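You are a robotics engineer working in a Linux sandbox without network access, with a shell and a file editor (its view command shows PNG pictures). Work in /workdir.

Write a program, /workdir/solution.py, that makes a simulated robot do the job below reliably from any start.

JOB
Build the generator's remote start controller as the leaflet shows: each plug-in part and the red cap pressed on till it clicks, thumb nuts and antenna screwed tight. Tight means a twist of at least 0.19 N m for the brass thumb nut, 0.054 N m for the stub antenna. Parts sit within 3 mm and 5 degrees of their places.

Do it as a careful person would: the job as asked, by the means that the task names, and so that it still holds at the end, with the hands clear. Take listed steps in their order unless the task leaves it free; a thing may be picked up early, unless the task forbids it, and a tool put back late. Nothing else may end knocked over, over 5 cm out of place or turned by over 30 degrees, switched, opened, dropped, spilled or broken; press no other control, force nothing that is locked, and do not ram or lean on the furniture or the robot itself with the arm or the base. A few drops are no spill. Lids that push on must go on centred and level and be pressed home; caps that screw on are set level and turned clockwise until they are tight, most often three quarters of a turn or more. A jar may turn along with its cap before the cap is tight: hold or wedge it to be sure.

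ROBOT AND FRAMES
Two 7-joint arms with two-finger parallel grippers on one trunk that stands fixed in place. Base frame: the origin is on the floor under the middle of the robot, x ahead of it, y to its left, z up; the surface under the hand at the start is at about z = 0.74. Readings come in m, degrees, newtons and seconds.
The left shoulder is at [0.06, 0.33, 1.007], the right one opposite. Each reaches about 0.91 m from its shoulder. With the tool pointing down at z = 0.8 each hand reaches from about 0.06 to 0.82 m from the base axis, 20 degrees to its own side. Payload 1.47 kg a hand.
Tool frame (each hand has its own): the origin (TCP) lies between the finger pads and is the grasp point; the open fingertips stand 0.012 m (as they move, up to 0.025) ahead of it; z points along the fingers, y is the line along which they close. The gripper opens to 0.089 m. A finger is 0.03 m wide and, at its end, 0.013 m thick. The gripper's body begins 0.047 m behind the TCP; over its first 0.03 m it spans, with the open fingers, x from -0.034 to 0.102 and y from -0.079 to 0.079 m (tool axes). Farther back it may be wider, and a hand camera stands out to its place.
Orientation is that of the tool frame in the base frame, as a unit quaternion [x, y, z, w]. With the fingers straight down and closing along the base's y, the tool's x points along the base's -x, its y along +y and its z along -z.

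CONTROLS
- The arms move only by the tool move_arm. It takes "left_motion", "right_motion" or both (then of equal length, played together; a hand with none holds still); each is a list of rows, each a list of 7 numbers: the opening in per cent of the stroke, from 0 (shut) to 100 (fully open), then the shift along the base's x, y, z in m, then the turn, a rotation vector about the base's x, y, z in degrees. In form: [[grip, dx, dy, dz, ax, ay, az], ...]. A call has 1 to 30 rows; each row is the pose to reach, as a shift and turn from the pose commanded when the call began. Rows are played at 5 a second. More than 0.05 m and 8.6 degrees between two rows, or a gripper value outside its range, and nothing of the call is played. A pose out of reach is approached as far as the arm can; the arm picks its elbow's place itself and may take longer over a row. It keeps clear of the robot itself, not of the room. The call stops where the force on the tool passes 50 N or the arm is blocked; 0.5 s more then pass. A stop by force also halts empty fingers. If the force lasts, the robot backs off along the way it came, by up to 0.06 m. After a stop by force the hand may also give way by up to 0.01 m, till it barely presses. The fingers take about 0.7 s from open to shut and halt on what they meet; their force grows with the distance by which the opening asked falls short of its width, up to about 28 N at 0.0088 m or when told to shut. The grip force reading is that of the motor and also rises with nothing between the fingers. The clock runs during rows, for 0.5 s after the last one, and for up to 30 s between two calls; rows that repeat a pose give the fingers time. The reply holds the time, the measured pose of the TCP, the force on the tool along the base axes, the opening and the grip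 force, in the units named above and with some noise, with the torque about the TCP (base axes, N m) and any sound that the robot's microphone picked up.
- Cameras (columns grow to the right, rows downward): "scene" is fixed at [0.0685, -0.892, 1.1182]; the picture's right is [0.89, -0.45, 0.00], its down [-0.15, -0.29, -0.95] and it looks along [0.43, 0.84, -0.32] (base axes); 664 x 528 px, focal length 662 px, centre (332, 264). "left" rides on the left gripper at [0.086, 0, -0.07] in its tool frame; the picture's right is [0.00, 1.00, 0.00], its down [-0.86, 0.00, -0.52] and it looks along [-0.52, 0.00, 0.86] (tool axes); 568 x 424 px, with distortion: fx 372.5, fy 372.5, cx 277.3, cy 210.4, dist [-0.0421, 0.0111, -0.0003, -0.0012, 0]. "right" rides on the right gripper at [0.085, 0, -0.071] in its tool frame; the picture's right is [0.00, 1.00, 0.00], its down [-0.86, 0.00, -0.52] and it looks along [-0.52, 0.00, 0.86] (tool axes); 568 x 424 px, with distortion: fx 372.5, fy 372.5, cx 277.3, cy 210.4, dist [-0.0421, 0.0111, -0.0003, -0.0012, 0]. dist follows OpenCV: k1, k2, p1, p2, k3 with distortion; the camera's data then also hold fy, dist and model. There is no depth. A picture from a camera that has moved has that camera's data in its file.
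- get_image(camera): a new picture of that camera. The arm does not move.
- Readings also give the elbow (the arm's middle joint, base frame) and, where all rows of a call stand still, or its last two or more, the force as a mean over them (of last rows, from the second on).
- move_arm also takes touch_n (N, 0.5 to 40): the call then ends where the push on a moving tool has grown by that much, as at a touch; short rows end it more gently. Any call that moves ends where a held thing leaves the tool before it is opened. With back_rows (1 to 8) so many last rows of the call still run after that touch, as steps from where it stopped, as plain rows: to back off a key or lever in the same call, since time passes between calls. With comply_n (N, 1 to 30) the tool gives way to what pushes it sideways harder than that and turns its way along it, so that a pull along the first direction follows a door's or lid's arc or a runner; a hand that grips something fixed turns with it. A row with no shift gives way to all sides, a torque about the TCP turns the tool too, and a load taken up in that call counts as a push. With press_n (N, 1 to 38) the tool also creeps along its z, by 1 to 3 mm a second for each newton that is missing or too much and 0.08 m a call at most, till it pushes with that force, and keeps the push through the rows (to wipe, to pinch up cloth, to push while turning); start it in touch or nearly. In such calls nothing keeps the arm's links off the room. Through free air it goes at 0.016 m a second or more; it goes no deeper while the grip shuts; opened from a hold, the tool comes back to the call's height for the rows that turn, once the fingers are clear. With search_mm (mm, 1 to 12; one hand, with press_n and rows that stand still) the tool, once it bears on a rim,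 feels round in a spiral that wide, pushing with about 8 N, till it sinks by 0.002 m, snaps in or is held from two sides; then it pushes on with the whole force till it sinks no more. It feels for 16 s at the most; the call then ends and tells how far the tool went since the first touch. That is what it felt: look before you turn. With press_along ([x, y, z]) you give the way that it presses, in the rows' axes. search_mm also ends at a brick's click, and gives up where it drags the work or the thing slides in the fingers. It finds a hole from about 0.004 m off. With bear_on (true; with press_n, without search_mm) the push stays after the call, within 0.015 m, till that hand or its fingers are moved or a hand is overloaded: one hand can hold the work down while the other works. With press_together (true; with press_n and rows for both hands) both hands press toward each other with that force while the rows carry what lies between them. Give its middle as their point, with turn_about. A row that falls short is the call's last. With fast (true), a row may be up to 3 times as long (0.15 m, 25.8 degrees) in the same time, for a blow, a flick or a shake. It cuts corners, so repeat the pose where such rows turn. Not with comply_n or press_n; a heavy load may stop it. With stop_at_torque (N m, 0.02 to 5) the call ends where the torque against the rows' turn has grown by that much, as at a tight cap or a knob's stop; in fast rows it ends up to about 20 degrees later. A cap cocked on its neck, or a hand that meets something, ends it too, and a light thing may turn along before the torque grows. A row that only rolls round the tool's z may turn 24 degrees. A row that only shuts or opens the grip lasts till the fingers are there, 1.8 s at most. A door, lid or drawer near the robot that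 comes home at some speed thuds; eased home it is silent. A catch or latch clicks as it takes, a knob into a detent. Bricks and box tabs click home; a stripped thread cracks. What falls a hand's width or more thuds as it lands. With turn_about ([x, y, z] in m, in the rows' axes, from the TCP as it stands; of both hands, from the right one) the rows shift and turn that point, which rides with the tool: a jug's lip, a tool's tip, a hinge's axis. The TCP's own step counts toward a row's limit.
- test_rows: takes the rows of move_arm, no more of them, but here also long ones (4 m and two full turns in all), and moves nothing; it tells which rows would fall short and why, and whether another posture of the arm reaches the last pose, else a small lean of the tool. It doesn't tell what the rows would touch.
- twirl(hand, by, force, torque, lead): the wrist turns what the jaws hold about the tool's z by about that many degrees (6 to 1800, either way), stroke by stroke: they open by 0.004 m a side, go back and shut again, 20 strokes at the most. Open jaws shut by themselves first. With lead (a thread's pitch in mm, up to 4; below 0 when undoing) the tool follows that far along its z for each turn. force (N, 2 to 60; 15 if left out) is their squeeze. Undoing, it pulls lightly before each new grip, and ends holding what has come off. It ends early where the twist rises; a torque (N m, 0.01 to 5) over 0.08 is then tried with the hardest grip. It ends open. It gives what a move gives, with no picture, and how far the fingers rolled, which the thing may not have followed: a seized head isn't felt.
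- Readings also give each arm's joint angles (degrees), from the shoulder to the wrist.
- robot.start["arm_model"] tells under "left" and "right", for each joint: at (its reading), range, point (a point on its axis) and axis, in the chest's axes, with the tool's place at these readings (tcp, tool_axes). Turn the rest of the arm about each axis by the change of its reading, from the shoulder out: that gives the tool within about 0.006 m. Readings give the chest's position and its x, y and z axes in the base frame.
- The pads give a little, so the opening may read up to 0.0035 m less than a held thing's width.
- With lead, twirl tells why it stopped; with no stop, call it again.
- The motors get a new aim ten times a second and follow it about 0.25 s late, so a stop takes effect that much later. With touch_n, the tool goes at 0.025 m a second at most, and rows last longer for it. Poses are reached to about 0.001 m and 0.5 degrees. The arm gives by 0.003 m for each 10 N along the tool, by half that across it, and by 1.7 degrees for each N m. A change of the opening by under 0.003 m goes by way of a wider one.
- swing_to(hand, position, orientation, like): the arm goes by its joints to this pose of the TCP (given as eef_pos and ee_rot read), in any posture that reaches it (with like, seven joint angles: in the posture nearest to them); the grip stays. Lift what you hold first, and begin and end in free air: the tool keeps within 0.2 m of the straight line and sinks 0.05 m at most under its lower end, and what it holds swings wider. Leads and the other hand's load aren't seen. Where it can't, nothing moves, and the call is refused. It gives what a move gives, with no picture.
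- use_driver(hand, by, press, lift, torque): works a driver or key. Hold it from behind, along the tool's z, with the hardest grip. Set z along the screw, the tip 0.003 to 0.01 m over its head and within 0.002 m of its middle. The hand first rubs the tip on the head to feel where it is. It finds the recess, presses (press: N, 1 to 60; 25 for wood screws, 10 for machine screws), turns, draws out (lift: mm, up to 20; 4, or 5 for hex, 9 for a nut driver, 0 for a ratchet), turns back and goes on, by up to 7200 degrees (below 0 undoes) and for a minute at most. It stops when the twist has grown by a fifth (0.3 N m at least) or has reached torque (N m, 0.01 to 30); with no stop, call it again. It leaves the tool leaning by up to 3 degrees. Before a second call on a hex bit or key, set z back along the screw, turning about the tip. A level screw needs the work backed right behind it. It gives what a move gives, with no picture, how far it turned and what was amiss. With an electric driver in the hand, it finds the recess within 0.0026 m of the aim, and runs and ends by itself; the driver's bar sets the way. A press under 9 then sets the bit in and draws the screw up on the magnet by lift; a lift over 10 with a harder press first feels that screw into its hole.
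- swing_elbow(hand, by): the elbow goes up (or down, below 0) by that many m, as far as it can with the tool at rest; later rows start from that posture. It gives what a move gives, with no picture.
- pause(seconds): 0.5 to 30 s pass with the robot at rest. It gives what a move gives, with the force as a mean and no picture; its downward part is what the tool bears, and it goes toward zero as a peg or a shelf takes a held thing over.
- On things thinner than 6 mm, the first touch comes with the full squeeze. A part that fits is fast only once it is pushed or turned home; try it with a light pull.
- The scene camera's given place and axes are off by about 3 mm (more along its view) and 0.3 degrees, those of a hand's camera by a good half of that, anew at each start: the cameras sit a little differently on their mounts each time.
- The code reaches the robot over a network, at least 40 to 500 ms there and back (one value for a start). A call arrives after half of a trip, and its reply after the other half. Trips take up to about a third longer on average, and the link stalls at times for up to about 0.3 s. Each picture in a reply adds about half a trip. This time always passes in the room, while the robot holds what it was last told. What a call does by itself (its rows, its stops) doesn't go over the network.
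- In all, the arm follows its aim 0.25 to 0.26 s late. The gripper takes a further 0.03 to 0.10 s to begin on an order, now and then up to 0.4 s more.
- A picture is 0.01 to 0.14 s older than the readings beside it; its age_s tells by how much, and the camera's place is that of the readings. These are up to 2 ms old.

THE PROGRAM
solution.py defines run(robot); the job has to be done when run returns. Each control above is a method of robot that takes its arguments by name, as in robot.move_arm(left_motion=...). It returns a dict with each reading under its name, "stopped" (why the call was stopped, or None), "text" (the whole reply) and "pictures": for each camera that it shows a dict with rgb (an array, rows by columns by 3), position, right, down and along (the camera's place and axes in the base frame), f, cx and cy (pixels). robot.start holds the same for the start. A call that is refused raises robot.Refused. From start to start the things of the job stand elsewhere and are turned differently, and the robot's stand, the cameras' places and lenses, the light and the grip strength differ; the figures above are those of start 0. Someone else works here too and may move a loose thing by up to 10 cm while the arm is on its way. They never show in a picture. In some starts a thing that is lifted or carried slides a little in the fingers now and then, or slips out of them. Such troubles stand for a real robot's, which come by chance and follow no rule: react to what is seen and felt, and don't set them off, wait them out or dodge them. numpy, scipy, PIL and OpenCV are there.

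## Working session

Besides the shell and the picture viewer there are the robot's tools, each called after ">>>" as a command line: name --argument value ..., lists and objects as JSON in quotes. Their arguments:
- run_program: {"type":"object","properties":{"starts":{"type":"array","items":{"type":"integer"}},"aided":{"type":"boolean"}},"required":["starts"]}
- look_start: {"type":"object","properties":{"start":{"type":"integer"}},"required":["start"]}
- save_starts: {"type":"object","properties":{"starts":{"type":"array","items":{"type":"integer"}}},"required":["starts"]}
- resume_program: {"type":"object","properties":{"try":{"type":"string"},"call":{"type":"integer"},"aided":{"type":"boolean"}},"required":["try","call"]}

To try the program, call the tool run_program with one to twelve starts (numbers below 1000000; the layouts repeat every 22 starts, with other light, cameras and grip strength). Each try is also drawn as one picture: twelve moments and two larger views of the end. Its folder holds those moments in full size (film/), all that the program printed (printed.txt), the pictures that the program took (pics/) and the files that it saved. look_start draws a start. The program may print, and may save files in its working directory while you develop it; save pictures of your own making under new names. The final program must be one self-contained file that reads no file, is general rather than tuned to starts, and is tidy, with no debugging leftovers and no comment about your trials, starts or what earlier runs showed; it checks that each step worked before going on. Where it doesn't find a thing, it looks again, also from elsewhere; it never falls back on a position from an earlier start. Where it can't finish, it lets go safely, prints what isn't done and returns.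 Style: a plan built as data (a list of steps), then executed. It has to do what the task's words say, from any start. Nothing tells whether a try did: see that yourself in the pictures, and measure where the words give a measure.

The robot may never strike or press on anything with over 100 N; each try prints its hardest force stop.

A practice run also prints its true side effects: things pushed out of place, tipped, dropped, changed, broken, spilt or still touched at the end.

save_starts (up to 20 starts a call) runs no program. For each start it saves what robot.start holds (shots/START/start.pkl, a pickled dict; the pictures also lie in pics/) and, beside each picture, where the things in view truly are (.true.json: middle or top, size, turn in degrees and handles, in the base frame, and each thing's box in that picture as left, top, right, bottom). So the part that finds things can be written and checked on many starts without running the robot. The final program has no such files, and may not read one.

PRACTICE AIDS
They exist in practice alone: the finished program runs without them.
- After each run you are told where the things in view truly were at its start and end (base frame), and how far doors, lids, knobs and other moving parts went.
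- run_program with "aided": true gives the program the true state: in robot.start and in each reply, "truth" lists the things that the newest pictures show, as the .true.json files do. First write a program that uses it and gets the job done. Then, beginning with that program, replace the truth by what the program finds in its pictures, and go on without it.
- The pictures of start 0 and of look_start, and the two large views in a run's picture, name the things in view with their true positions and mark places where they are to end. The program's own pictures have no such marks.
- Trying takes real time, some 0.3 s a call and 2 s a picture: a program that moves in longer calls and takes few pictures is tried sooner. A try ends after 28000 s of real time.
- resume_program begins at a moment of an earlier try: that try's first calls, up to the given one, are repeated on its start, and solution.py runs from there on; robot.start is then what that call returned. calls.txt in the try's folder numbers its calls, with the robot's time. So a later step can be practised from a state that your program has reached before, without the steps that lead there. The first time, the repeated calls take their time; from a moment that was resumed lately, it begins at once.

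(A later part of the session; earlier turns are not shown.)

```bash
cd /workdir; awk '/=== STEP 3/,/=== STEP 4/' runs/019_start4/log.txt | cut -c1-330; echo; for s in 4 5; do grep -E "^(===|INSPECT|TAKE|HOLD|AIM|RELEASE|RECOVER|HEIGHT)|heard|search" runs/019_start$s/log.txt | awk '/=== STEP 4/{skip=1} /=== STEP 5/{skip=0} !skip' | grep -E "heard|search|===" | cut -c1-420; done
```

```text
=== STEP 3 yellow blade fuse cpu 12
53 swing r 95.5  p [533.9, -536.7, 834.6] F [-0.8, 0.4, 0.6] T [-0.03, -0.03, 0.01] g 30.9 0.2
54 move_ r 96.3 {'n': 1, 'to': [35, 0.0, 0.0, 0.0, 0.0, 0.0, 0.0]} p [533.7, -536.7, 834.7] F [-0.4, 0.5, -0.5] T [0.0, 0.0, -0.02] g 30.9 0.1
55 pic r
56 swing r 99.3  p [565.6, -523.8, 834.6] F [-0.6, -1.0, 0.2] T [0.0, -0.01, 0.02] g 30.9 0.1
57 move_ r 100.1 {'n': 1, 'to': [35, 0.0, 0.0, 0.0, 0.0, 0.0, 0.0]} p [565.8, -523.8, 834.7] F [0.3, -0.6, 0.2] T [0.04, -0.01, -0.01] g 30.9 0.1
58 pic r
INSPECT yellow blade fuse at [559.47, -549.78, 742.8, -37.1, -80.9, -39.28] tilt 86.7 moved 1.8 179 support 0.57 cpu 0.5
TAKE yellow blade fuse right tilt 52 35 firm 0.48 slack 0.0045000000000000005 width 0.029 pose [25.26, -0.0, 30.79, -171.68, 0.0, 54.13] goal [494.73, 58.9, 782.23, -0.0, 0.0, -90.28]
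59 move_ r 101.7 {'n': 1, 'to': [43, 0.0, 0.0, 0.0, 0.0, 0.0, 0.0]} p [565.8, -523.8, 834.7] F [-0.6, 0.5, 0.7] T [-0.01, 0.0, 0.01] g 37.7 0.0
60 swing r 106.5  p [540.5, -527.1, 835.5] F [0.9, 0.5, 0.6] T [0.03, 0.0, 0.0] g 37.7 0.2
61 move_ r 107.3 {'n': 1, 'to': [43, -0.1, -0.5, -30.5, 0.2, 0.0, 0.1]} p [541.0, -527.4, 804.6] F [0.9, 0.6, -0.5] T [0.03, 0.02, -0.01] g 37.7 0.1
62 pic r
63 move_ r 108.5 {'n': 2, 'to': [43, -0.1, -1.4, -23.4, 0.1, -0.1, 0.1]} p [540.7, -528.6, 781.8] F [0.3, 0.1, -0.4] T [0.0, 0.01, -0.01] g 37.7 0.1
64 move_ r 109.3 {'n': 1, 'to': [43, -0.3, 1.0, -1.8, -0.3, 0.2, 0.1]} p [540.5, -528.7, 779.3] F [-0.6, 0.1, -0.1] T [-0.01, -0.03, 0.02] g 37.7 0.1
65 move_ r 110.1 {'n': 1, 'to': [43, -0.1, 1.1, 0.7, 0.2, -0.0, -0.5]} p [540.3, -527.2, 780.5] F [0.1, -0.6, -0.5] T [0.0, -0.04, -0.01] g 37.7 0.0
66 move_ r 111.3 {'touch_n': 5, 'n': 3, 'to': [43, 0.1, -0.4, -10.7, -0.1, -0.4, 0.1]} p [539.9, -527.4, 769.6] F [0.4, -0.4, 0.9] T [-0.03, -0.01, -0.02] g 37.7 0.0
67 move_ r 112.3 {'n': 1, 'to': [0, 0.0, 0.0, 0.0, 0.0, 0.0, 0.0]} p [540.0, -527.4, 770.1] F [0.5, -0.1, 0.6] T [0.0, -0.03, 0.01] g 29.6 28.1
68 move_ r 113.5 {'n': 3, 'to': [0, 0.0, 0.0, 45.0, 0.0, 0.0, 0.0]} p [540.0, -527.6, 814.5] F [0.4, -0.3, 0.0] T [0.02, -0.04, 0.01] g 29.6 28.1
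69 move_ r 114.4 {'n': 1, 'to': [0, 0.0, 0.0, 30.0, 0.0, 0.0, 0.0]} p [539.0, -528.8, 844.6] F [-1.2, -0.4, -0.3] T [0.0, 0.0, 0.02] g 29.6 28.4
70 swing r 118.2  p [494.8, 32.9, 881.0] F [0.5, 0.1, -0.4] T [0.01, -0.02, 0.03] g 29.6 27.6
71 move_ r 119.2 {'n': 1, 'to': [0, -0.2, 0.4, -30.6, -0.1, 0.2, -0.2]} p [494.2, 34.1, 850.6] F [-0.8, 0.6, -0.2] T [-0.01, -0.02, -0.01] g 29.6 27.5
72 move_ r 120.2 {'n': 2, 'to': [0, 0.4, -0.8, -12.2, -0.1, -0.2, 0.3]} p [495.0, 33.2, 838.0] F [0.1, 0.4, 0.3] T [-0.03, 0.03, 0.01] g 29.6 28.3
73 pic r
HOLD change [-0.1  0.4 -0.1 -0.5  1.6  0.2] support 0.23
74 move_ r 121.2 {'n': 1, 'to': [0, -0.8, 0.2, -11.6, 1.8, -0.4, -0.4]} p [493.7, 34.1, 826.5] F [0.1, -0.2, 0.6] T [0.01, -0.03, -0.04] g 29.6 27.7
75 move_ r 122.0 {'n': 1, 'to': [0, 0.5, -0.9, 0.2, 0.2, -0.2, 0.1]} p [494.4, 32.0, 826.1] F [0.4, 0.7, -1.2] T [-0.01, -0.02, -0.01] g 29.6 28.1
76 move_ r 122.8 {'n': 1, 'to': [0, -0.2, 1.2, 0.6, -0.3, -0.0, 0.3]} p [493.6, 33.5, 827.2] F [0.0, -0.5, 0.5] T [-0.03, 0.02, 0.01] g 29.6 27.5
AIM host change [-0.5  0.6  0.   0.   0.  -0. ] goal [494.26, 59.53, 782.24, -0.0, 0.0, -90.28]
77 move_ r 123.9 {'touch_n': 3, 'n': 6, 'to': [0, 0.6, -0.3, -17.7, -0.2, 0.0, -0.4]} p [494.0, 33.3, 825.6] F [-0.6, 0.9, 0.3] T [0.0, 0.0, 0.01] g 29.6 28.1 stopped in row 3 (right hand): TOUCH; 
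78 move_ r 127.9 {'press_n': 30, 'press_along': [0, 0, -1], 'search_mm': 4, 'n': 2, 'to': [0, 0.0, 0.0, 0.0, 0.0, 0.0, 0.0]} p [495.8, 32.1, 812.7] F [0.5, -0.3, 0.5] T [-0.09, 0.1, 0.03] g 29.6 27.5 the right tool went since the first touch: [0.0007, -0.0015, -0.0093] heard: snap stopped in row 2 (right hand): it sank and bears
RELEASE yellow blade fuse [495.42, 61.28, 785.15, 4.24, 4.66, -89.6]
79 move_ r 129.2 {'n': 1, 'to': [38, 0.0, 0.0, 0.0, 0.0, 0.0, 0.0]} p [495.8, 32.3, 812.6] F [-0.3, -0.3, -0.4] T [0.02, 0.0, 0.0] g 33.6 0.1
80 move_ r 130.4 {'n': 3, 'to': [38, 0.0, 0.0, 45.0, 0.0, 0.0, 0.0]} p [496.6, 33.2, 857.7] F [0.3, 0.0, -0.2] T [-0.02, 0.0, 0.02] g 33.6 0.1
SAVED s3 call 80
=== STEP 4 green blade fuse cpu 14

=== STEP 0 circuit board cpu 2
43 move_ l 70.7 {'press_n': 10, 'press_along': [0, 0, -1], 'search_mm': 4, 'n': 2, 'to': [0, 0.0, 0.0, 0.0, 0.0, 0.0, 0.0]} p [494.6, 0.1, 808.2] F [1.5, -0.8, -1.5] T [0.06, -0.02, 0.0] g 26.1 27.9 the left tool went since the first touch: [0.0002, 0.0024, -0.0161] stopped in row 2 (left hand): it sank and bears again, or is held from two sides; the commanded pose is now the measured one
=== STEP 3 yellow blade fuse cpu 12
78 move_ r 127.9 {'press_n': 30, 'press_along': [0, 0, -1], 'search_mm': 4, 'n': 2, 'to': [0, 0.0, 0.0, 0.0, 0.0, 0.0, 0.0]} p [495.8, 32.1, 812.7] F [0.5, -0.3, 0.5] T [-0.09, 0.1, 0.03] g 29.6 27.5 the right tool went since the first touch: [0.0007, -0.0015, -0.0093] heard: snap stopped in row 2 (right hand): it sank and bears again, or is held from two sides; the commanded pose is now the measured one
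=== STEP 5 red blade fuse cpu 126
844 move_ l 1303.6 {'press_n': 30, 'press_along': [0, 0, -1], 'search_mm': 4, 'n': 2, 'to': [0, 0.0, 0.0, 0.0, 0.0, 0.0, 0.0]} p [495.7, -58.3, 813.5] F [-0.3, 0.8, 0.2] T [-0.15, -0.04, -0.05] g 29.5 28.1 the left tool went since the first touch: [0.0013, -0.0038, -0.0112] heard: snap stopped in row 2 (left hand): it sank and bears again, or is held from two sides; the commanded pose is now the measured one
=== STEP 6 blue blade fuse cpu 131
872 move_ r 1356.3 {'press_n': 30, 'press_along': [0, 0, -1], 'search_mm': 4, 'n': 2, 'to': [0, 0.0, 0.0, 0.0, 0.0, 0.0, 0.0]} p [494.5, -84.3, 798.8] F [0.6, 0.7, -0.4] T [0.0, 0.0, -0.02] g 28.9 28.1 the right tool went since the first touch: [-0.0015, 0.0007, -0.0194] heard: snap stopped in row 2 (right hand): it sank and bears again, or is held from two sides; the commanded pose is now the measured one
=== STEP 7 green terminal block cpu 132
898 move_ l 1395.9 {'press_n': 30, 'press_along': [0, 0, -1], 'search_mm': 4, 'n': 2, 'to': [0, 0.0, 0.0, 0.0, 0.0, 0.0, 0.0]} p [448.8, 66.1, 812.8] F [-1.1, 1.8, 0.8] T [-0.04, -0.01, -0.02] g 30.4 28.3 the left tool went since the first touch: [-0.0003, 0.0, -0.0008] heard: snap stopped in row 2 (left hand): it sank and bears again, or is held from two sides; the commanded pose is now the measured one
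=== STEP 8 orange terminal block cpu 135
923 move_ l 1437.4 {'touch_n': 3, 'n': 5, 'to': [0, 0.4, -0.0, -13.1, 0.0, 0.3, -0.1]} p [446.3, 23.8, 810.9] F [1.1, 0.7, -1.2] T [-0.19, -0.12, 0.01] g 15.3 28.4 heard: snap stopped in row 5 (left hand): TOUCH; 
=== STEP 9 blue wireless module cpu 136
=== STEP 10 red timer module cpu 139
970 move_ r 1513.5 {'press_n': 30, 'press_along': [0, 0, -1], 'search_mm': 4, 'n': 2, 'to': [0, 0.0, 0.0, 0.0, 0.0, 0.0, 0.0]} p [447.3, -64.6, 809.5] F [0.4, -0.3, 0.7] T [0.0, 0.06, 0.03] g 25.9 28.0 the right tool went since the first touch: [0.0003, -0.0001, -0.0062] heard: snap stopped in row 2 (right hand): it sank and bears again, or is held from two sides; the commanded pose is now the measured one
=== STEP 11 cube relay cpu 140
997 move_ r 1554.4 {'press_n': 30, 'press_along': [0, 0, -1], 'search_mm': 4, 'n': 2, 'to': [0, 0.0, 0.0, 0.0, 0.0, 0.0, 0.0]} p [541.8, 66.9, 811.8] F [1.9, 0.1, -0.8] T [-0.03, -0.13, -0.08] g 21.6 27.8 the right tool went since the first touch: [-0.0005, -0.0003, -0.0065] heard: snap stopped in row 2 (right hand): it sank and bears again, or is held from two sides; the commanded pose is now the measured one
=== STEP 0 circuit board cpu 2
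65 move_ l 118.7 {'press_n': 10, 'press_along': [0, 0, -1], 'search_mm': 4, 'n': 2, 'to': [0, 0.0, 0.0, 0.0, 0.0, 0.0, 0.0]} p [495.5, 100.9, 810.3] F [0.2, 0.2, 0.8] T [0.04, -0.19, -0.01] g 26.0 27.9 the left tool went since the first touch: [-0.0005, 0.0029, -0.0161] stopped in row 2 (left hand): it sank and bears again, or is held from two sides; the commanded pose is now the measured one
=== STEP 3 yellow blade fuse cpu 20
112 move_ l 206.0 {'press_n': 30, 'press_along': [0, 0, -1], 'search_mm': 4, 'n': 2, 'to': [0, 0.0, 0.0, 0.0, 0.0, 0.0, 0.0]} p [496.3, 186.6, 797.6] F [-1.9, 0.6, 2.3] T [-0.12, -0.04, -0.07] g 28.7 27.6 the left tool went since the first touch: [-0.0002, 0.0006, -0.021] heard: snap stopped in row 2 (left hand): it sank and bears again, or is held from two sides; the commanded pose is now the measured one
=== STEP 5 red blade fuse cpu 137
889 move_ r 1345.5 {'press_n': 30, 'press_along': [0, 0, -1], 'search_mm': 4, 'n': 2, 'to': [0, 0.0, 0.0, 0.0, 0.0, 0.0, 0.0]} p [496.3, 39.7, 812.9] F [-0.2, 0.0, -2.0] T [-0.2, 0.05, -0.01] g 29.5 27.8 the right tool went since the first touch: [0.0005, -0.0014, -0.0108] heard: snap stopped in row 2 (right hand): it sank and bears again, or is held from two sides; the commanded pose is now the measured one
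=== STEP 6 blue blade fuse cpu 140
938 move_ l 1427.0 {'press_n': 30, 'press_along': [0, 0, -1], 'search_mm': 4, 'n': 2, 'to': [0, 0.0, 0.0, 0.0, 0.0, 0.0, 0.0]} p [496.5, 13.9, 796.7] F [-0.3, 0.4, 0.2] T [-0.01, -0.02, -0.02] g 28.9 28.2 the left tool went since the first touch: [0.0002, -0.0013, -0.0202] heard: snap stopped in row 2 (left hand): it sank and bears again, or is held from two sides; the commanded pose is now the measured one
=== STEP 9 blue wireless module cpu 147
979 move_ l 1495.4 {'press_n': 30, 'press_along': [0, 0, -1], 'search_mm': 4, 'n': 2, 'to': [0, 0.0, 0.0, 0.0, 0.0, 0.0, 0.0]} p [430.0, 79.0, 809.0] F [-0.7, 0.5, 0.1] T [0.01, 0.03, -0.02] g 36.0 27.4 the left tool went since the first touch: [-0.0006, 0.0002, -0.0077] heard: snap stopped in row 2 (left hand): it sank and bears again, or is held from two sides; the commanded pose is now the measured one
=== STEP 10 red timer module cpu 150
1005 move_ r 1539.8 {'press_n': 30, 'press_along': [0, 0, -1], 'search_mm': 4, 'n': 2, 'to': [0, 0.0, 0.0, 0.0, 0.0, 0.0, 0.0]} p [447.4, 36.0, 811.1] F [-0.3, 0.1, 0.0] T [0.03, 0.02, 0.02] g 26.0 27.9 the right tool went since the first touch: [-0.0004, 0.0004, -0.0055] heard: snap stopped in row 2 (right hand): it sank and bears again, or is held from two sides; the commanded pose is now the measured one
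=== STEP 7 green terminal block cpu 151
1052 move_ r 1612.4 {'press_n': 30, 'press_along': [0, 0, -1], 'search_mm': 4, 'n': 2, 'to': [0, 0.0, 0.0, 0.0, 0.0, 0.0, 0.0]} p [447.5, 167.0, 810.9] F [-3.4, -0.8, 0.9] T [-0.03, 0.03, 0.04] g 30.5 28.5 the right tool went since the first touch: [-0.0002, -0.0003, -0.0009] heard: snap stopped in row 2 (right hand): it sank and bears again, or is held from two sides; the commanded pose is now the measured one
=== STEP 8 orange terminal block cpu 156
1091 move_ r 1666.3 {'touch_n': 3, 'n': 5, 'to': [0, -0.6, 0.4, -13.6, -0.0, -0.3, -0.2]} p [447.7, 124.2, 811.4] F [-0.5, -0.4, 0.2] T [0.06, 0.13, 0.04] g 14.8 28.2 heard: snap stopped in row 5 (right hand): TOUCH; 
```

```bash
cd /workdir; awk '/=== STEP 9/,/=== STEP 10/' runs/019_start4/log.txt | cut -c1-250 | grep -vE "^[0-9]+ (pic|move_.*'n': 1, 'to': \[[0-9]+, 0.0, 0.0, 0.0)"; grep -B7 "RECOVER" runs/019_start5/log.txt | grep -v "green blade" | cut -c1-250 | grep -E "RECOVER|TAKE|TOUCH|INSPECT"
```

```text
=== STEP 9 blue wireless module cpu 136
926 swing l 1443.4  p [300.1, 450.3, 1039.8] F [-0.5, -0.4, 0.8] T [-0.01, -0.01, 0.0] g 18.7 0.0
927 swing r 1445.3  p [346.0, -369.5, 844.8] F [0.2, -0.7, -1.3] T [0.0, -0.01, -0.03] g 32.8 0.0
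930 swing r 1451.8  p [373.1, -348.6, 845.0] F [-0.3, -0.5, 0.3] T [0.0, 0.01, 0.01] g 32.8 0.1
INSPECT blue wireless module at [374.66, -372.58, 751.51, 8.25, -46.98, 3.34] tilt 47.7 moved 2.7 11 support 0.66 cpu 0.8
TAKE blue wireless module right tilt 38 10 firm 1.3 slack 0.006 width 0.026000000000000002 pose [4.73, -0.0, 30.01, -0.0, -170.01, -0.0] goal [445.66, -20.89, 782.24, -0.0, 0.0, -90.07]
RECOVER a place is out of reach
934 move_ r 1455.6 {'n': 3, 'to': [43, 0.0, 0.0, 45.0, 0.0, 0.0, 0.0]} p [373.2, -348.9, 889.9] F [0.2, 1.1, -0.9] T [0.01, -0.03, 0.0] g 38.0 0.0
935 swing r 1461.4  p [348.5, -369.9, 844.9] F [0.1, 0.8, -0.5] T [-0.01, 0.02, 0.01] g 38.0 0.1
938 swing r 1467.9  p [375.4, -348.9, 844.9] F [0.0, -0.7, 0.6] T [0.01, -0.01, -0.01] g 38.0 0.0
INSPECT blue wireless module at [374.72, -372.84, 751.65, 8.06, -47.88, 3.37] tilt 48.5 moved 0.3 1 support 0.66 cpu 0.7
TAKE blue wireless module right tilt 39 10 firm 1.3 slack 0.006 width 0.026000000000000002 pose [4.73, -0.0, 30.03, -0.0, -170.01, -0.0] goal [445.66, -20.89, 782.24, -0.0, 0.0, -90.07]
RECOVER a place is out of reach
941 move_ r 1470.8 {'n': 3, 'to': [43, 0.0, 0.0, 45.0, 0.0, 0.0, 0.0]} p [376.1, -348.5, 889.2] F [-0.1, 0.9, 0.1] T [0.0, 0.01, -0.01] g 38.0 0.0
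942 swing r 1476.6  p [347.7, -370.1, 844.7] F [1.1, 0.1, -0.9] T [0.01, -0.03, 0.01] g 38.0 0.1
945 swing r 1483.1  p [375.8, -348.4, 844.8] F [0.6, 0.0, 0.7] T [0.0, -0.01, 0.02] g 38.0 0.0
INSPECT blue wireless module at [375.13, -372.82, 751.81, 7.75, -48.0, 3.55] tilt 48.6 moved 0.4 0 support 0.64 cpu 0.7
TAKE blue wireless module right tilt 39 10 firm 1.31 slack 0.006 width 0.026000000000000002 pose [4.53, -0.0, 29.85, -0.0, -170.01, -0.0] goal [445.66, -20.89, 782.24, -0.0, 0.0, -90.07]
GAVE UP a place is out of reach
RECOVER None
948 move_ r 1485.9 {'n': 3, 'to': [43, 0.0, 0.0, 45.0, 0.0, 0.0, 0.0]} p [375.2, -349.2, 889.0] F [0.1, 0.3, -0.5] T [0.0, 0.01, -0.03] g 38.0 0.0
SAVED s9 call 948
=== STEP 10 red timer module cpu 139
INSPECT yellow blade fuse at [758.95, -159.92, 743.82, -53.34, -74.43, -56.47] tilt 86.7 moved 0.7 180 support 0.62 cpu 0.7
TAKE yellow blade fuse left tilt 42 45 firm 0.89 slack 0.006 width 0.029 pose [24.38, -0.0, 24.77, -166.31, 0.0, 68.89] goal [496.36, 158.81, 784.59, -0.0, -0.0, 89.99]
RECOVER a place is out of reach
INSPECT yellow blade fuse at [759.01, -159.9, 743.83, -53.6, -74.3, -56.75] tilt 86.7 moved 0.1 0 support 0.62 cpu 0.6
TAKE yellow blade fuse left tilt 42 45 firm 0.89 slack 0.006 width 0.029 pose [24.37, -0.0, 24.77, -166.31, 0.0, 68.89] goal [496.36, 158.81, 784.59, -0.0, -0.0, 89.99]
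RECOVER a place is out of reach
353 move_ l 565.8 {'touch_n': 2, 'n': 5, 'to': [0, -0.4, 1.8, -13.6, -0.1, -0.1, -0.1]} p [475.1, 433.4, 767.4] F [0.0, 0.2, 0.4] T [0.03, -0.01, 0.01] g 29.5 28.2 stopped in row 5 (left hand): TOUCH; 
591 move_ l 917.9 {'touch_n': 2, 'n': 5, 'to': [0, -0.1, -0.0, -13.2, 0.1, 0.0, 0.3]} p [477.1, 433.2, 767.7] F [-0.2, 0.2, 1.0] T [-0.01, -0.01, 0.01] g 29.6 27.9 stopped in row 5 (left hand): TOUCH; 
831 move_ l 1269.9 {'touch_n': 2, 'n': 5, 'to': [0, 0.5, 0.8, -14.0, -0.3, 0.4, 0.3]} p [475.3, 432.3, 767.1] F [0.3, 0.6, -0.1] T [0.0, -0.01, 0.03] g 29.6 28.1 stopped in row 5 (left hand): TOUCH; 
RECOVER None
TAKE red blade fuse right tilt 57 30 firm 0.84 slack 0.006 width 0.029 pose [21.85, -0.0, 31.85, -173.88, 0.0, 46.59] goal [496.14, 69.11, 784.59, 0.0, -0.0, -90.0]
847 move_ r 1293.6 {'touch_n': 5, 'n': 3, 'to': [46, 0.2, 0.3, -12.5, -0.0, 0.0, 0.3]} p [672.5, -249.2, 771.3] F [-0.5, 0.7, -0.3] T [-0.06, -0.01, -0.03] g 41.0 0.0 stopped in row 3 (right hand): TOUCH; 
RECOVER the fingers met something on their way down to the red blade fuse
INSPECT red blade fuse at [701.76, -244.88, 743.6, 7.49, -86.51, 7.93] tilt 86.7 moved 0.2 0 support 0.66 cpu 0.7
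TAKE red blade fuse right tilt 57 30 firm 0.81 slack 0.006 width 0.029 pose [21.94, -0.0, 31.86, -173.88, 0.0, 46.59] goal [496.14, 69.11, 784.59, 0.0, -0.0, -90.0]
859 move_ r 1309.8 {'touch_n': 5, 'n': 3, 'to': [46, 0.1, -0.2, -12.5, 0.2, -0.0, -0.1]} p [672.7, -249.9, 771.5] F [-0.7, 0.8, -0.2] T [-0.02, -0.01, 0.01] g 41.0 0.3 stopped in row 3 (right hand): TOUCH; 
RECOVER the fingers met something on their way down to the red blade fuse
956 move_ l 1457.7 {'touch_n': 5, 'n': 3, 'to': [51, 0.9, -0.1, -14.4, -0.2, -0.2, -0.1]} p [364.9, -152.0, 780.4] F [-0.8, 0.5, 0.8] T [0.04, -0.03, 0.06] g 44.8 0.3 stopped in row 3 (left hand): TOUCH; 
RECOVER the fingers met something on their way down to the blue wireless module
1067 move_ r 1635.5 {'touch_n': 5, 'n': 4, 'to': [24, -5.1, 0.0, -19.2, 0.0, 0.1, -0.1]} p [651.7, -189.2, 787.5] F [-0.4, 0.7, 0.5] T [-0.03, 0.05, 0.04] g 21.6 0.2 stopped in row 4 (right hand): TOUCH; 
RECOVER the fingers met something on their way down to the orange terminal block
1091 move_ r 1666.3 {'touch_n': 3, 'n': 5, 'to': [0, -0.6, 0.4, -13.6, -0.0, -0.3, -0.2]} p [447.7, 124.2, 811.4] F [-0.5, -0.4, 0.2] T [0.06, 0.13, 0.04] g 14.8 28.2 heard: snap stopped in row 5 (right hand): TOUCH; 
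RECOVER None
```

```bash
cd /workdir; awk '/=== STEP 18/,0' runs/019_start7/log.txt | cut -c1-330 | grep -vE "^[0-9]+ (pic|swing|move_.*'n': 1, 'to': \[[0-9]+, 0.0, 0.0, 0.0)" | sed -n 1,100p | sed -e "s/'stop_at_torque'/sat/; s/the commanded pose is now the measured one//" | cut -c1-260
```

```text
=== STEP 18 red mushroom cap cpu 40
269 move_ l 706.9 {'n': 2, 'to': [34, 0.0, 0.0, 60.0, 0.0, 0.0, 0.0]} p [543.5, -146.2, 901.6] F [-0.1, 0.8, 0.0] T [-0.05, -0.01, 0.01] g 30.0 0.0
INSPECT red mushroom cap at [761.53, 351.91, 741.56, -5.78, 6.19, -69.27] tilt 8.0 moved 15.5 121 support 0.28 cpu 1.8
TAKE red mushroom cap left tilt 3 10 firm 1.6 slack 0.006 width 0.038 pose [3.32, 0.0, 28.64, 179.33, 0.0, 15.69] goal [501.08, 75.01, 830.96, -0.0, 0.0, 75.25]
277 move_ l 718.9 {'n': 1, 'to': [56, 0.0, 0.0, 30.0, 0.0, 0.0, 0.0]} p [767.8, 327.9, 875.4] F [0.2, 0.4, 1.5] T [0.01, 0.03, 0.01] g 49.7 0.1
279 move_ l 722.5 {'n': 3, 'to': [56, -0.5, 0.4, -100.0, -0.1, -0.1, -0.1]} p [769.7, 351.6, 813.7] F [0.4, 0.6, -0.7] T [0.02, -0.01, -0.01] g 49.7 0.0
281 move_ l 723.6 {'n': 2, 'to': [56, -1.8, 2.7, -23.4, 0.2, 0.1, 0.2]} p [768.2, 354.9, 791.2] F [0.1, 0.0, 0.2] T [-0.02, -0.02, 0.0] g 49.7 0.1
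282 move_ l 724.5 {'n': 1, 'to': [56, 0.6, -2.1, -1.7, 0.1, 0.2, 0.2]} p [768.2, 353.8, 789.5] F [-0.5, 0.0, 0.4] T [0.01, 0.03, 0.02] g 49.7 0.1
283 move_ l 725.2 {'n': 1, 'to': [56, 0.6, -1.0, -0.0, -0.3, 0.0, -0.4]} p [768.6, 352.6, 789.2] F [-0.4, 0.5, 0.2] T [-0.02, -0.02, -0.01] g 49.7 0.1
284 move_ l 726.6 {'touch_n': 5, 'n': 4, 'to': [56, 0.1, -0.5, -19.7, 0.3, -0.3, 0.1]} p [767.1, 351.7, 768.6] F [-0.5, 0.8, -0.4] T [0.03, 0.03, 0.02] g 49.7 0.2
286 move_ l 729.0 {'n': 3, 'to': [0, 0.0, 0.0, 45.0, 0.0, 0.0, 0.0]} p [767.5, 352.3, 812.9] F [-0.8, 0.0, 0.8] T [-0.01, 0.04, -0.01] g 37.1 27.4
288 move_ l 733.2 {'n': 2, 'to': [0, 0.7, 0.2, -12.1, 0.0, 0.0, 0.0]} p [502.0, 75.2, 883.2] F [0.8, -0.4, 0.1] T [0.03, 0.03, 0.0] g 37.1 28.2
HOLD change [-0.2 -0.2 -0.   0.2 -0.5  0.1] support 0.13
290 move_ l 734.4 {'n': 2, 'to': [0, -1.9, 2.4, -12.0, 0.5, -0.3, -0.0]} p [501.0, 77.5, 870.9] F [0.3, -1.2, -1.1] T [-0.01, 0.0, 0.0] g 37.1 27.8
291 move_ l 735.1 {'n': 1, 'to': [0, 0.5, 0.1, 0.5, -0.3, -0.0, 0.0]} p [500.5, 77.9, 871.8] F [0.0, -0.1, -1.1] T [-0.02, 0.05, -0.02] g 37.1 27.3
292 move_ l 735.9 {'n': 1, 'to': [0, 1.0, -0.3, -0.4, 0.3, 0.2, -0.0]} p [501.6, 78.1, 871.3] F [0.3, 0.9, -0.3] T [-0.01, -0.01, -0.04] g 37.1 28.3
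AIM host change [-0.3  0.7 -0.  -0.   0.  -0.1] goal [500.93, 75.82, 830.96, -0.0, 0.0, 75.1]
293 move_ l 737.0 {'touch_n': 3, 'n': 6, 'to': [0, -0.1, -0.5, -15.9, -0.2, 0.0, 0.0]} p [501.3, 78.6, 869.8] F [-0.4, -0.4, 1.0] T [-0.04, -0.02, 0.01] g 37.1 28.0 stopped in row 3 (left hand): TOUCH; 
294 move_ l 739.6 {'press_n': 30, 'press_along': [0, 0, -1], 'search_mm': 4, 'n': 2, 'to': [0, 0.0, 0.0, 0.0, 0.0, 0.0, 0.0]} p [501.6, 78.7, 859.0] F [-0.7, 0.7, -0.6] T [-0.02, -0.02, 0.03] g 37.1 27.3 the left tool went since the first touch: [-0.0001, -0.0
RELEASE red mushroom cap [500.86, 77.03, 831.54, 0.34, 0.22, 75.21]
296 move_ l 741.8 {'n': 3, 'to': [46, 0.0, 0.0, 45.0, 0.0, 0.0, 0.0]} p [502.0, 79.6, 903.8] F [0.0, -0.1, -0.4] T [-0.03, 0.03, 0.02] g 40.6 0.0
SAVED s18 call 296
=== STEP 19 stub antenna cpu 43
INSPECT stub antenna at [718.36, 349.13, 755.18, -0.01, -0.02, -3.92] tilt 0.0 moved 0.5 4 support 0.54 cpu 1.0
TAKE stub antenna left tilt 0 0 firm 1.69 slack 0.006 width 0.01 pose [-0.0, 0.0, 56.36, 0.0, 180.01, 0.0] goal [596.2, -79.01, 828.76, -0.0, 0.0, 120.11]
305 move_ l 764.8 {'n': 1, 'to': [25, -0.2, -0.3, -30.5, 0.1, 0.0, -0.0]} p [717.3, 348.7, 870.6] F [0.7, 0.9, -0.3] T [-0.01, 0.0, -0.02] g 21.9 0.1
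307 move_ l 767.1 {'touch_n': 6, 'n': 2, 'to': [25, 1.1, 0.8, -39.0, 0.2, -0.0, -0.1]} p [719.4, 349.3, 834.0] F [-1.0, -0.4, -0.9] T [0.0, 0.01, 0.0] g 21.9 0.2
308 move_ l 767.9 {'touch_n': 6, 'n': 1, 'to': [25, -1.1, -0.2, -2.5, -0.3, -0.2, -0.1]} p [718.0, 349.0, 831.7] F [-0.5, -0.1, -0.4] T [0.03, -0.01, 0.0] g 21.9 0.1
309 move_ l 768.7 {'touch_n': 6, 'n': 1, 'to': [25, 0.3, 0.1, -0.2, 0.2, -0.0, 0.4]} p [718.4, 350.0, 831.7] F [-0.2, -0.1, -0.5] T [0.0, 0.04, -0.02] g 21.9 0.1
310 move_ l 770.2 {'touch_n': 5, 'n': 5, 'to': [25, -0.1, -0.9, -20.2, 0.1, 0.5, -0.1]} p [719.4, 349.5, 811.7] F [-0.8, 0.1, 0.4] T [0.02, 0.02, -0.03] g 21.9 0.0
312 move_ l 772.8 {'n': 3, 'to': [0, 0.0, 0.0, 45.0, 0.0, 0.0, 0.0]} p [718.9, 347.6, 854.6] F [-0.4, 0.3, -0.8] T [-0.01, -0.03, 0.02] g 9.8 27.9
314 move_ l 776.5 {'n': 2, 'to': [0, 0.3, 0.5, -11.4, 0.2, 0.1, 0.1]} p [596.0, -77.3, 911.5] F [-0.6, -0.1, 0.4] T [0.0, -0.01, -0.02] g 9.8 28.1
HOLD change [ 0.  -0.6  0.   0.5 -2.3  0. ] support 0.31
316 move_ l 777.7 {'n': 1, 'to': [0, -0.4, 1.0, -11.2, -2.5, -0.7, 0.3]} p [594.7, -76.4, 901.1] F [-0.4, 0.2, -0.1] T [-0.05, -0.04, -0.01] g 9.8 27.9
317 move_ l 778.5 {'n': 1, 'to': [0, 1.2, -1.3, -0.6, 0.0, -0.3, -0.2]} p [596.6, -77.4, 900.4] F [0.7, 0.6, 0.7] T [0.02, 0.05, -0.05] g 9.8 28.1
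318 move_ l 779.2 {'n': 1, 'to': [0, -0.7, -0.3, 0.1, -0.2, 0.1, -0.2]} p [596.4, -77.6, 901.5] F [0.6, -0.6, -0.2] T [0.01, -0.03, 0.01] g 9.8 28.1
AIM host change [ 0.7  0.1  0.  -0.  -0.   0.1] goal [597.11, -78.78, 828.76, -0.0, 0.0, 120.23]
319 move_ l 780.7 {'touch_n': 3, 'n': 7, 'to': [0, -0.5, -0.1, -18.0, 0.3, 0.2, 0.3]} p [595.1, -78.2, 894.4] F [0.9, -0.1, -0.2] T [-0.01, 0.02, 0.0] g 9.8 27.8 stopped in row 4 (left hand): TOUCH; 
HEIGHT 7.9 off [-0.7 -0.9]
HEIGHT 7.9 off [-0.7 -0.9]
320 move_ l 783.9 {sat: 0.1, 'n': 13, 'to': [0, 0.8, 0.5, 0.0, 2.7, -1.6, -98.0]} p [597.5, -78.5, 893.8] F [0.9, -0.6, 0.3] T [-0.01, -0.01, 0.01] g 9.8 28.2
322 move_ l 787.7 {'n': 21, 'to': [17, -1.7, 1.0, 0.7, -0.0, 0.5, -164.1]} p [595.5, -76.7, 893.9] F [-0.2, -0.4, -0.8] T [0.04, 0.0, -0.01] g 15.0 0.0 left hand out of reach, approached as far as the arm can: row 11 (row 11: joint 7 at its end (1 is at the sh
323 move_ l 789.3 {sat: 0.031, 'n': 21, 'to': [17, 0.0, 0.0, 0.0, 0.0, 0.0, 0.0]} p [595.3, -76.9, 894.4] F [-2.9, 0.0, 0.3] T [0.04, 0.0, 0.0] g 9.7 18.0 left hand out of reach, approached as far as the arm can: row 2 (row 2: joint 7 at its end (1 is at the s
324 move_ l 790.5 {'n': 11, 'to': [17, 0.6, -0.8, 0.0, -0.2, -0.2, -83.1]} p [595.9, -76.4, 894.4] F [0.7, -0.2, -0.6] T [-0.01, 0.02, -0.04] g 14.9 0.0 left hand out of reach, approached as far as the arm can: row 1 (row 1: joint 7 at its end (1 is at the sho
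325 move_ l 791.7 {sat: 0.031, 'n': 21, 'to': [17, 0.0, 0.0, 0.0, 0.0, 0.0, 0.0]} p [595.3, -76.8, 894.2] F [-2.7, -2.0, -0.4] T [-0.03, 0.05, 0.02] g 9.6 10.0 left hand out of reach, approached as far as the arm can: row 2 (row 2: joint 7 at its end (1 is at 
326 move_ l 793.0 {'n': 11, 'to': [17, 0.6, -0.9, 0.2, -0.2, -0.3, -83.0]} p [595.9, -76.5, 894.4] F [0.1, 0.7, 0.5] T [0.02, 0.03, 0.0] g 15.1 0.0 left hand out of reach, approached as far as the arm can: row 1 (row 1: joint 7 at its end (1 is at the shoulder
327 move_ l 794.2 {sat: 0.031, 'n': 21, 'to': [17, 0.0, 0.0, 0.0, 0.0, 0.0, 0.0]} p [595.3, -76.9, 894.3] F [-2.6, -0.5, -0.1] T [-0.01, 0.02, -0.01] g 9.7 17.8 left hand out of reach, approached as far as the arm can: row 2 (row 2: joint 7 at its end (1 is at
328 move_ l 795.0 {'n': 11, 'to': [17, 0.6, -0.8, 0.1, -0.2, -0.2, -83.2]} p [596.0, -76.1, 894.5] F [0.1, -0.2, 0.6] T [-0.02, 0.02, 0.01] g 15.1 0.0 left hand out of reach, approached as far as the arm can: row 1 (row 1: joint 7 at its end (1 is at the shoul
329 move_ l 796.2 {sat: 0.031, 'n': 21, 'to': [17, 0.0, 0.0, 0.0, 0.0, 0.0, 0.0]} p [595.4, -76.7, 894.3] F [-2.2, -1.1, -0.4] T [-0.02, 0.07, -0.02] g 9.6 9.7 left hand out of reach, approached as far as the arm can: row 2 (row 2: joint 7 at its end (1 is at 
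330 move_ l 797.0 {'n': 11, 'to': [17, 0.5, -1.0, 0.1, -0.2, -0.3, -83.2]} p [596.1, -76.2, 894.3] F [0.4, -0.6, -0.8] T [0.01, 0.02, -0.03] g 15.3 0.1 left hand out of reach, approached as far as the arm can: row 1 (row 1: joint 7 at its end (1 is at the shou
331 move_ l 798.2 {sat: 0.031, 'n': 21, 'to': [17, 0.0, 0.0, 0.0, 0.0, 0.0, 0.0]} p [595.3, -76.8, 894.3] F [-2.9, -0.2, -0.8] T [0.05, -0.01, -0.01] g 9.6 17.5 left hand out of reach, approached as far as the arm can: row 2 (row 2: joint 7 at its end (1 is at
332 move_ l 799.5 {'n': 11, 'to': [17, 0.6, -0.9, 0.1, -0.1, -0.0, -83.1]} p [595.9, -76.1, 894.1] F [0.0, -0.1, -0.6] T [0.01, -0.03, -0.03] g 14.4 0.1 left hand out of reach, approached as far as the arm can: row 1 (row 1: joint 7 at its end (1 is at the sho
333 move_ l 800.7 {sat: 0.031, 'n': 21, 'to': [17, 0.0, 0.0, 0.0, 0.0, 0.0, 0.0]} p [595.2, -76.6, 893.9] F [-2.1, -1.7, 0.4] T [-0.02, 0.04, -0.03] g 9.5 9.7 left hand out of reach, approached as far as the arm can: row 2 (row 2: joint 7 at its end (1 is at t
334 move_ l 802.0 {'n': 11, 'to': [17, 0.7, -1.1, 0.5, -0.2, -0.2, -83.0]} p [596.2, -76.4, 894.0] F [0.7, 0.9, 0.4] T [-0.02, -0.03, 0.0] g 15.1 0.2 left hand out of reach, approached as far as the arm can: row 1 (row 1: joint 7 at its end (1 is at the should
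335 move_ l 803.1 {sat: 0.031, 'n': 21, 'to': [17, 0.0, 0.0, 0.0, 0.0, 0.0, 0.0]} p [595.1, -76.8, 894.1] F [-1.7, -2.6, -0.1] T [-0.02, 0.03, -0.01] g 9.6 17.7 left hand out of reach, approached as far as the arm can: row 2 (row 2: joint 7 at its end (1 is at
336 move_ l 804.4 {'n': 11, 'to': [17, 0.8, -0.9, 0.3, -0.0, -0.3, -83.3]} p [596.1, -76.1, 893.8] F [-0.3, 0.3, 0.1] T [0.0, 0.01, -0.03] g 14.8 0.1 left hand out of reach, approached as far as the arm can: row 1 (row 1: joint 7 at its end (1 is at the should
337 move_ l 805.6 {sat: 0.031, 'n': 21, 'to': [17, 0.0, 0.0, 0.0, 0.0, 0.0, 0.0]} p [595.4, -76.8, 894.0] F [-2.0, -0.8, 0.7] T [-0.02, 0.04, -0.02] g 9.6 9.8 left hand out of reach, approached as far as the arm can: row 2 (row 2: joint 7 at its end (1 is at t
338 move_ l 806.9 {'n': 11, 'to': [17, 0.5, -0.9, 0.4, -0.1, -0.4, -83.2]} p [595.7, -76.3, 894.1] F [0.0, -0.4, 0.5] T [-0.02, -0.01, 0.01] g 15.1 0.1 left hand out of reach, approached as far as the arm can: row 1 (row 1: joint 7 at its end (1 is at the shou
339 move_ l 808.1 {sat: 0.031, 'n': 21, 'to': [17, 0.0, 0.0, 0.0, 0.0, 0.0, 0.0]} p [595.1, -76.7, 894.0] F [-2.5, 0.3, 0.1] T [0.02, 0.08, -0.02] g 9.7 17.4 left hand out of reach, approached as far as the arm can: row 2 (row 2: joint 7 at its end (1 is at th
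340 move_ l 808.9 {'n': 11, 'to': [17, 0.8, -1.0, 0.4, 0.0, -0.0, -83.1]} p [596.1, -76.4, 893.9] F [1.0, 0.0, 0.0] T [0.02, 0.0, -0.01] g 15.0 0.1 left hand out of reach, approached as far as the arm can: row 1 (row 1: joint 7 at its end (1 is at the shoulder
341 move_ l 810.1 {sat: 0.031, 'n': 21, 'to': [17, 0.0, 0.0, 0.0, 0.0, 0.0, 0.0]} p [595.2, -77.0, 893.6] F [-2.8, -0.4, 0.2] T [-0.04, 0.01, 0.01] g 9.7 9.9 left hand out of reach, approached as far as the arm can: row 2 (row 2: joint 7 at its end (1 is at th
342 move_ l 811.4 {'n': 11, 'to': [17, 0.7, -0.7, 0.8, 0.0, -0.1, -83.0]} p [595.8, -76.3, 893.7] F [-0.3, -0.8, 0.8] T [0.04, 0.0, 0.01] g 15.1 0.1 left hand out of reach, approached as far as the arm can: row 1 (row 1: joint 7 at its end (1 is at the shoulde
343 move_ l 812.5 {sat: 0.031, 'n': 21, 'to': [17, 0.0, 0.0, 0.0, 0.0, 0.0, 0.0]} p [595.3, -76.8, 893.8] F [-2.0, 1.4, -0.4] T [-0.02, 0.04, 0.02] g 9.6 17.7 left hand out of reach, approached as far as the arm can: row 2 (row 2: joint 7 at its end (1 is at t
344 move_ l 813.3 {'n': 11, 'to': [17, 0.6, -0.9, 0.6, -0.1, -0.2, -83.4]} p [596.3, -76.4, 893.7] F [-0.4, -0.1, -0.6] T [0.05, -0.02, 0.01] g 14.6 0.0 left hand out of reach, approached as far as the arm can: row 1 (row 1: joint 7 at its end (1 is at the sho
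345 move_ l 814.5 {sat: 0.031, 'n': 21, 'to': [17, 0.0, 0.0, 0.0, 0.0, 0.0, 0.0]} p [595.4, -76.9, 893.6] F [-2.7, -1.2, 0.1] T [-0.01, 0.04, -0.01] g 9.4 9.7 left hand out of reach, approached as far as the arm can: row 2 (row 2: joint 7 at its end (1 is at t
346 move_ l 815.3 {'n': 11, 'to': [17, 0.5, -0.8, 0.8, -0.2, -0.3, -83.3]} p [596.0, -76.0, 893.7] F [0.0, -0.7, -1.0] T [0.0, 0.01, 0.03] g 15.3 0.0 left hand out of reach, approached as far as the arm can: row 1 (row 1: joint 7 at its end (1 is at the should
347 move_ l 816.5 {sat: 0.031, 'n': 21, 'to': [17, 0.0, 0.0, 0.0, 0.0, 0.0, 0.0]} p [594.8, -76.6, 893.7] F [-3.0, -0.8, -0.2] T [-0.01, 0.03, 0.0] g 9.6 17.4 left hand out of reach, approached as far as the arm can: row 2 (row 2: joint 7 at its end (1 is at t
348 move_ l 817.8 {'n': 11, 'to': [17, 1.1, -1.1, 0.7, -0.0, 0.1, -83.3]} p [595.9, -76.3, 893.8] F [0.5, -0.3, -0.7] T [0.01, -0.01, -0.02] g 14.8 0.1 left hand out of reach, approached as far as the arm can: row 1 (row 1: joint 7 at its end (1 is at the shou
349 move_ l 818.9 {sat: 0.031, 'n': 21, 'to': [17, 0.0, 0.0, 0.0, 0.0, 0.0, 0.0]} p [595.0, -76.8, 893.7] F [-2.2, -0.9, 0.6] T [-0.01, 0.01, -0.02] g 9.8 9.6 left hand out of reach, approached as far as the arm can: row 2 (row 2: joint 7 at its end (1 is at t
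350 move_ l 820.2 {'n': 11, 'to': [17, 0.9, -0.9, 0.7, 0.0, -0.0, -83.2]} p [596.0, -76.5, 893.8] F [-0.3, 0.0, 0.5] T [-0.01, 0.02, 0.0] g 15.3 0.0 left hand out of reach, approached as far as the arm can: row 1 (row 1: joint 7 at its end (1 is at the shoulde
351 move_ l 821.4 {sat: 0.031, 'n': 21, 'to': [17, 0.0, 0.0, 0.0, 0.0, 0.0, 0.0]} p [595.3, -76.8, 893.6] F [-1.0, -3.4, -0.6] T [-0.07, 0.0, 0.02] g 9.8 17.7 left hand out of reach, approached as far as the arm can: row 2 (row 2: joint 7 at its end (1 is at t
352 move_ l 822.7 {'n': 11, 'to': [17, 0.6, -0.9, 0.8, 0.0, -0.1, -83.0]} p [596.0, -76.3, 894.7] F [0.5, 0.6, 0.4] T [0.01, 0.03, 0.01] g 14.7 0.1 left hand out of reach, approached as far as the arm can: row 1 (row 1: joint 7 at its end (1 is at the shoulder
353 move_ l 823.9 {sat: 0.031, 'n': 21, 'to': [17, 0.0, 0.0, 0.0, 0.0, 0.0, 0.0]} p [595.1, -76.9, 894.4] F [-1.8, -1.7, -0.5] T [-0.03, 0.02, -0.03] g 9.5 10.0 left hand out of reach, approached as far as the arm can: row 2 (row 2: joint 7 at its end (1 is at
354 move_ l 824.7 {'n': 11, 'to': [17, 0.8, -0.8, 0.0, -0.2, -0.2, -83.5]} p [596.0, -76.4, 894.7] F [0.5, 0.4, 0.5] T [-0.01, 0.01, -0.02] g 15.1 0.1 left hand out of reach, approached as far as the arm can: row 1 (row 1: joint 7 at its end (1 is at the shoul
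355 move_ l 825.9 {sat: 0.031, 'n': 21, 'to': [17, 0.0, 0.0, 0.0, 0.0, 0.0, 0.0]} p [594.8, -76.6, 894.4] F [-3.0, 0.3, 0.2] T [-0.04, 0.11, 0.0] g 9.6 17.9 left hand out of reach, approached as far as the arm can: row 2 (row 2: joint 7 at its end (1 is at the
356 move_ l 827.1 {'n': 11, 'to': [17, 1.1, -1.1, 0.0, 0.0, -0.0, -83.3]} p [596.0, -76.5, 894.6] F [0.3, -0.7, 0.5] T [0.01, 0.0, 0.01] g 14.7 0.0 left hand out of reach, approached as far as the arm can: row 1 (row 1: joint 7 at its end (1 is at the shoulder
357 move_ l 828.3 {sat: 0.031, 'n': 21, 'to': [17, 0.0, 0.0, 0.0, 0.0, 0.0, 0.0]} p [595.3, -76.8, 894.5] F [-2.9, -1.1, 0.8] T [0.01, 0.0, -0.02] g 9.4 9.9 left hand out of reach, approached as far as the arm can: row 2 (row 2: joint 7 at its end (1 is at the
358 move_ l 829.6 {'n': 11, 'to': [17, 0.6, -0.9, -0.1, 0.0, -0.0, -83.2]} p [595.9, -76.4, 894.5] F [-1.1, -0.1, -0.2] T [0.01, 0.02, 0.01] g 15.1 0.0 left hand out of reach, approached as far as the arm can: row 1 (row 1: joint 7 at its end (1 is at the shou
359 move_ l 830.8 {sat: 0.031, 'n': 21, 'to': [17, 0.0, 0.0, 0.0, 0.0, 0.0, 0.0]} p [595.2, -76.7, 894.4] F [-3.8, 1.3, -0.7] T [-0.02, 0.02, 0.03] g 9.4 18.3 left hand out of reach, approached as far as the arm can: row 2 (row 2: joint 7 at its end (1 is at t
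360 move_ l 831.6 {'n': 11, 'to': [17, 0.7, -1.0, 0.0, -0.2, -0.2, -83.1]} p [595.6, -76.3, 894.6] F [-0.7, -0.3, -0.5] T [0.02, -0.02, -0.02] g 15.0 0.1 left hand out of reach, approached as far as the arm can: row 1 (row 1: joint 7 at its end (1 is at the sh
361 move_ l 832.8 {sat: 0.031, 'n': 21, 'to': [17, 0.0, 0.0, 0.0, 0.0, 0.0, 0.0]} p [595.2, -76.5, 894.4] F [-0.7, -1.3, -0.2] T [-0.02, 0.03, -0.01] g 9.9 10.2 left hand out of reach, approached as far as the arm can: row 2 (row 2: joint 7 at its end (1 is at
362 move_ l 834.1 {'n': 11, 'to': [17, 0.7, -1.2, 0.0, -0.2, -0.2, -83.1]} p [596.1, -76.4, 894.3] F [0.1, 0.1, -0.5] T [0.0, 0.0, -0.01] g 15.2 0.1 left hand out of reach, approached as far as the arm can: row 1 (row 1: joint 7 at its end (1 is at the shoulde
363 move_ l 835.2 {sat: 0.031, 'n': 21, 'to': [17, 0.0, 0.0, 0.0, 0.0, 0.0, 0.0]} p [595.3, -77.1, 894.1] F [-2.4, 1.2, 0.3] T [0.0, 0.03, 0.02] g 9.9 17.4 left hand out of reach, approached as far as the arm can: row 2 (row 2: joint 7 at its end (1 is at the 
364 move_ l 836.5 {'n': 11, 'to': [17, 0.6, -0.6, 0.3, -0.0, 0.1, -83.4]} p [595.8, -76.4, 894.0] F [0.3, 0.9, -0.1] T [-0.02, -0.02, 0.06] g 14.7 0.0 left hand out of reach, approached as far as the arm can: row 1 (row 1: joint 7 at its end (1 is at the shoul
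365 move_ l 837.7 {sat: 0.031, 'n': 21, 'to': [17, 0.0, 0.0, 0.0, 0.0, 0.0, 0.0]} p [595.1, -76.7, 894.2] F [-2.9, -0.8, 0.1] T [0.0, 0.04, -0.05] g 9.4 9.2 left hand out of reach, approached as far as the arm can: row 2 (row 2: joint 7 at its end (1 is at the
366 move_ l 838.5 {'n': 11, 'to': [17, 0.8, -1.0, 0.2, -0.2, 0.1, -83.3]} p [596.3, -76.3, 894.1] F [-0.4, -0.5, -0.5] T [0.04, -0.01, -0.01] g 15.2 0.1 left hand out of reach, approached as far as the arm can: row 1 (row 1: joint 7 at its end (1 is at the sho
367 move_ l 839.7 {sat: 0.031, 'n': 21, 'to': [17, 0.0, 0.0, 0.0, 0.0, 0.0, 0.0]} p [595.1, -77.1, 894.1] F [-2.6, 0.2, -0.2] T [0.03, 0.02, 0.03] g 9.5 17.6 left hand out of reach, approached as far as the arm can: row 2 (row 2: joint 7 at its end (1 is at th
368 move_ l 841.0 {'n': 11, 'to': [17, 0.8, -0.6, 0.3, -0.1, -0.0, -83.2]} p [595.6, -76.6, 894.1] F [-0.9, -0.2, 0.9] T [-0.02, -0.02, 0.02] g 14.5 0.0 left hand out of reach, approached as far as the arm can: row 1 (row 1: joint 7 at its end (1 is at the sho
369 move_ l 842.2 {sat: 0.031, 'n': 21, 'to': [17, 0.0, 0.0, 0.0, 0.0, 0.0, 0.0]} p [595.0, -76.9, 894.1] F [-2.3, -0.7, 0.8] T [-0.03, 0.05, -0.03] g 9.8 9.9 left hand out of reach, approached as far as the arm can: row 2 (row 2: joint 7 at its end (1 is at t
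371 move_ l 843.9 {'n': 21, 'to': [17, -0.4, -1.1, 0.5, -0.4, -0.0, -163.1]} p [596.2, -76.7, 893.9] F [0.0, 0.9, 0.4] T [-0.02, 0.0, 0.01] g 15.1 0.0 left hand out of reach, approached as far as the arm can: row 1 (row 1: joint 7 at its end (1 is at the shoul
372 twirl l 856.3 {'by': 34, 'force': 15, 'torque': 0.085} p [595.4, -78.6, 893.3] F [-0.1, 0.6, 0.4] T [-0.02, 0.02, 0.0] g 15.4 0.0 fingers rolled: 34.0 strokes: 1
374 move_ l 862.0 {'n': 22, 'to': [17, 0.5, 0.9, 1.0, 0.1, 0.3, 169.9]} p [594.5, -76.9, 894.6] F [0.2, -0.1, -0.1] T [-0.04, 0.03, 0.02] g 15.4 0.0
375 twirl l 867.5 {'by': 34, 'force': 15, 'torque': 0.085} p [594.8, -77.1, 895.1] F [-0.6, 0.0, -0.1] T [0.0, 0.02, 0.01] g 15.4 0.0 fingers rolled: 34.0 strokes: 1
377 move_ l 869.9 {'n': 5, 'to': [17, 0.9, -0.7, -0.5, -0.0, 0.3, 33.9]} p [595.8, -77.9, 895.1] F [0.0, 0.0, -0.6] T [0.0, 0.0, -0.04] g 15.4 0.1
378 twirl l 875.3 {'by': 34, 'force': 15, 'torque': 0.085} p [596.0, -78.0, 894.9] F [-0.2, 0.1, -0.6] T [0.0, 0.01, -0.02] g 15.4 0.0 fingers rolled: 34.0 strokes: 1
380 move_ l 877.7 {'n': 5, 'to': [17, -0.1, 0.3, -0.5, -0.1, -0.2, 33.9]} p [595.5, -78.0, 894.2] F [-1.8, 0.3, 0.6] T [0.02, -0.01, 0.02] g 15.4 0.2
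381 twirl l 883.5 {'by': 34, 'force': 15, 'torque': 0.085} p [594.8, -77.8, 894.2] F [0.1, 0.0, -0.3] T [-0.02, 0.0, 0.05] g 15.4 0.1 fingers rolled: 34.0 strokes: 1
383 move_ l 885.8 {'n': 5, 'to': [17, 1.1, 0.1, 0.2, 0.0, 0.1, 34.0]} p [596.8, -77.9, 894.6] F [0.5, 0.6, -0.9] T [0.03, -0.01, -0.03] g 15.4 0.0
384 twirl l 891.6 {'by': 34, 'force': 15, 'torque': 0.085} p [595.8, -78.6, 894.7] F [0.7, 0.1, -0.5] T [-0.01, -0.01, -0.03] g 15.3 0.1 fingers rolled: 34.0 strokes: 1
RECOVER the stub antenna did not get tight
```

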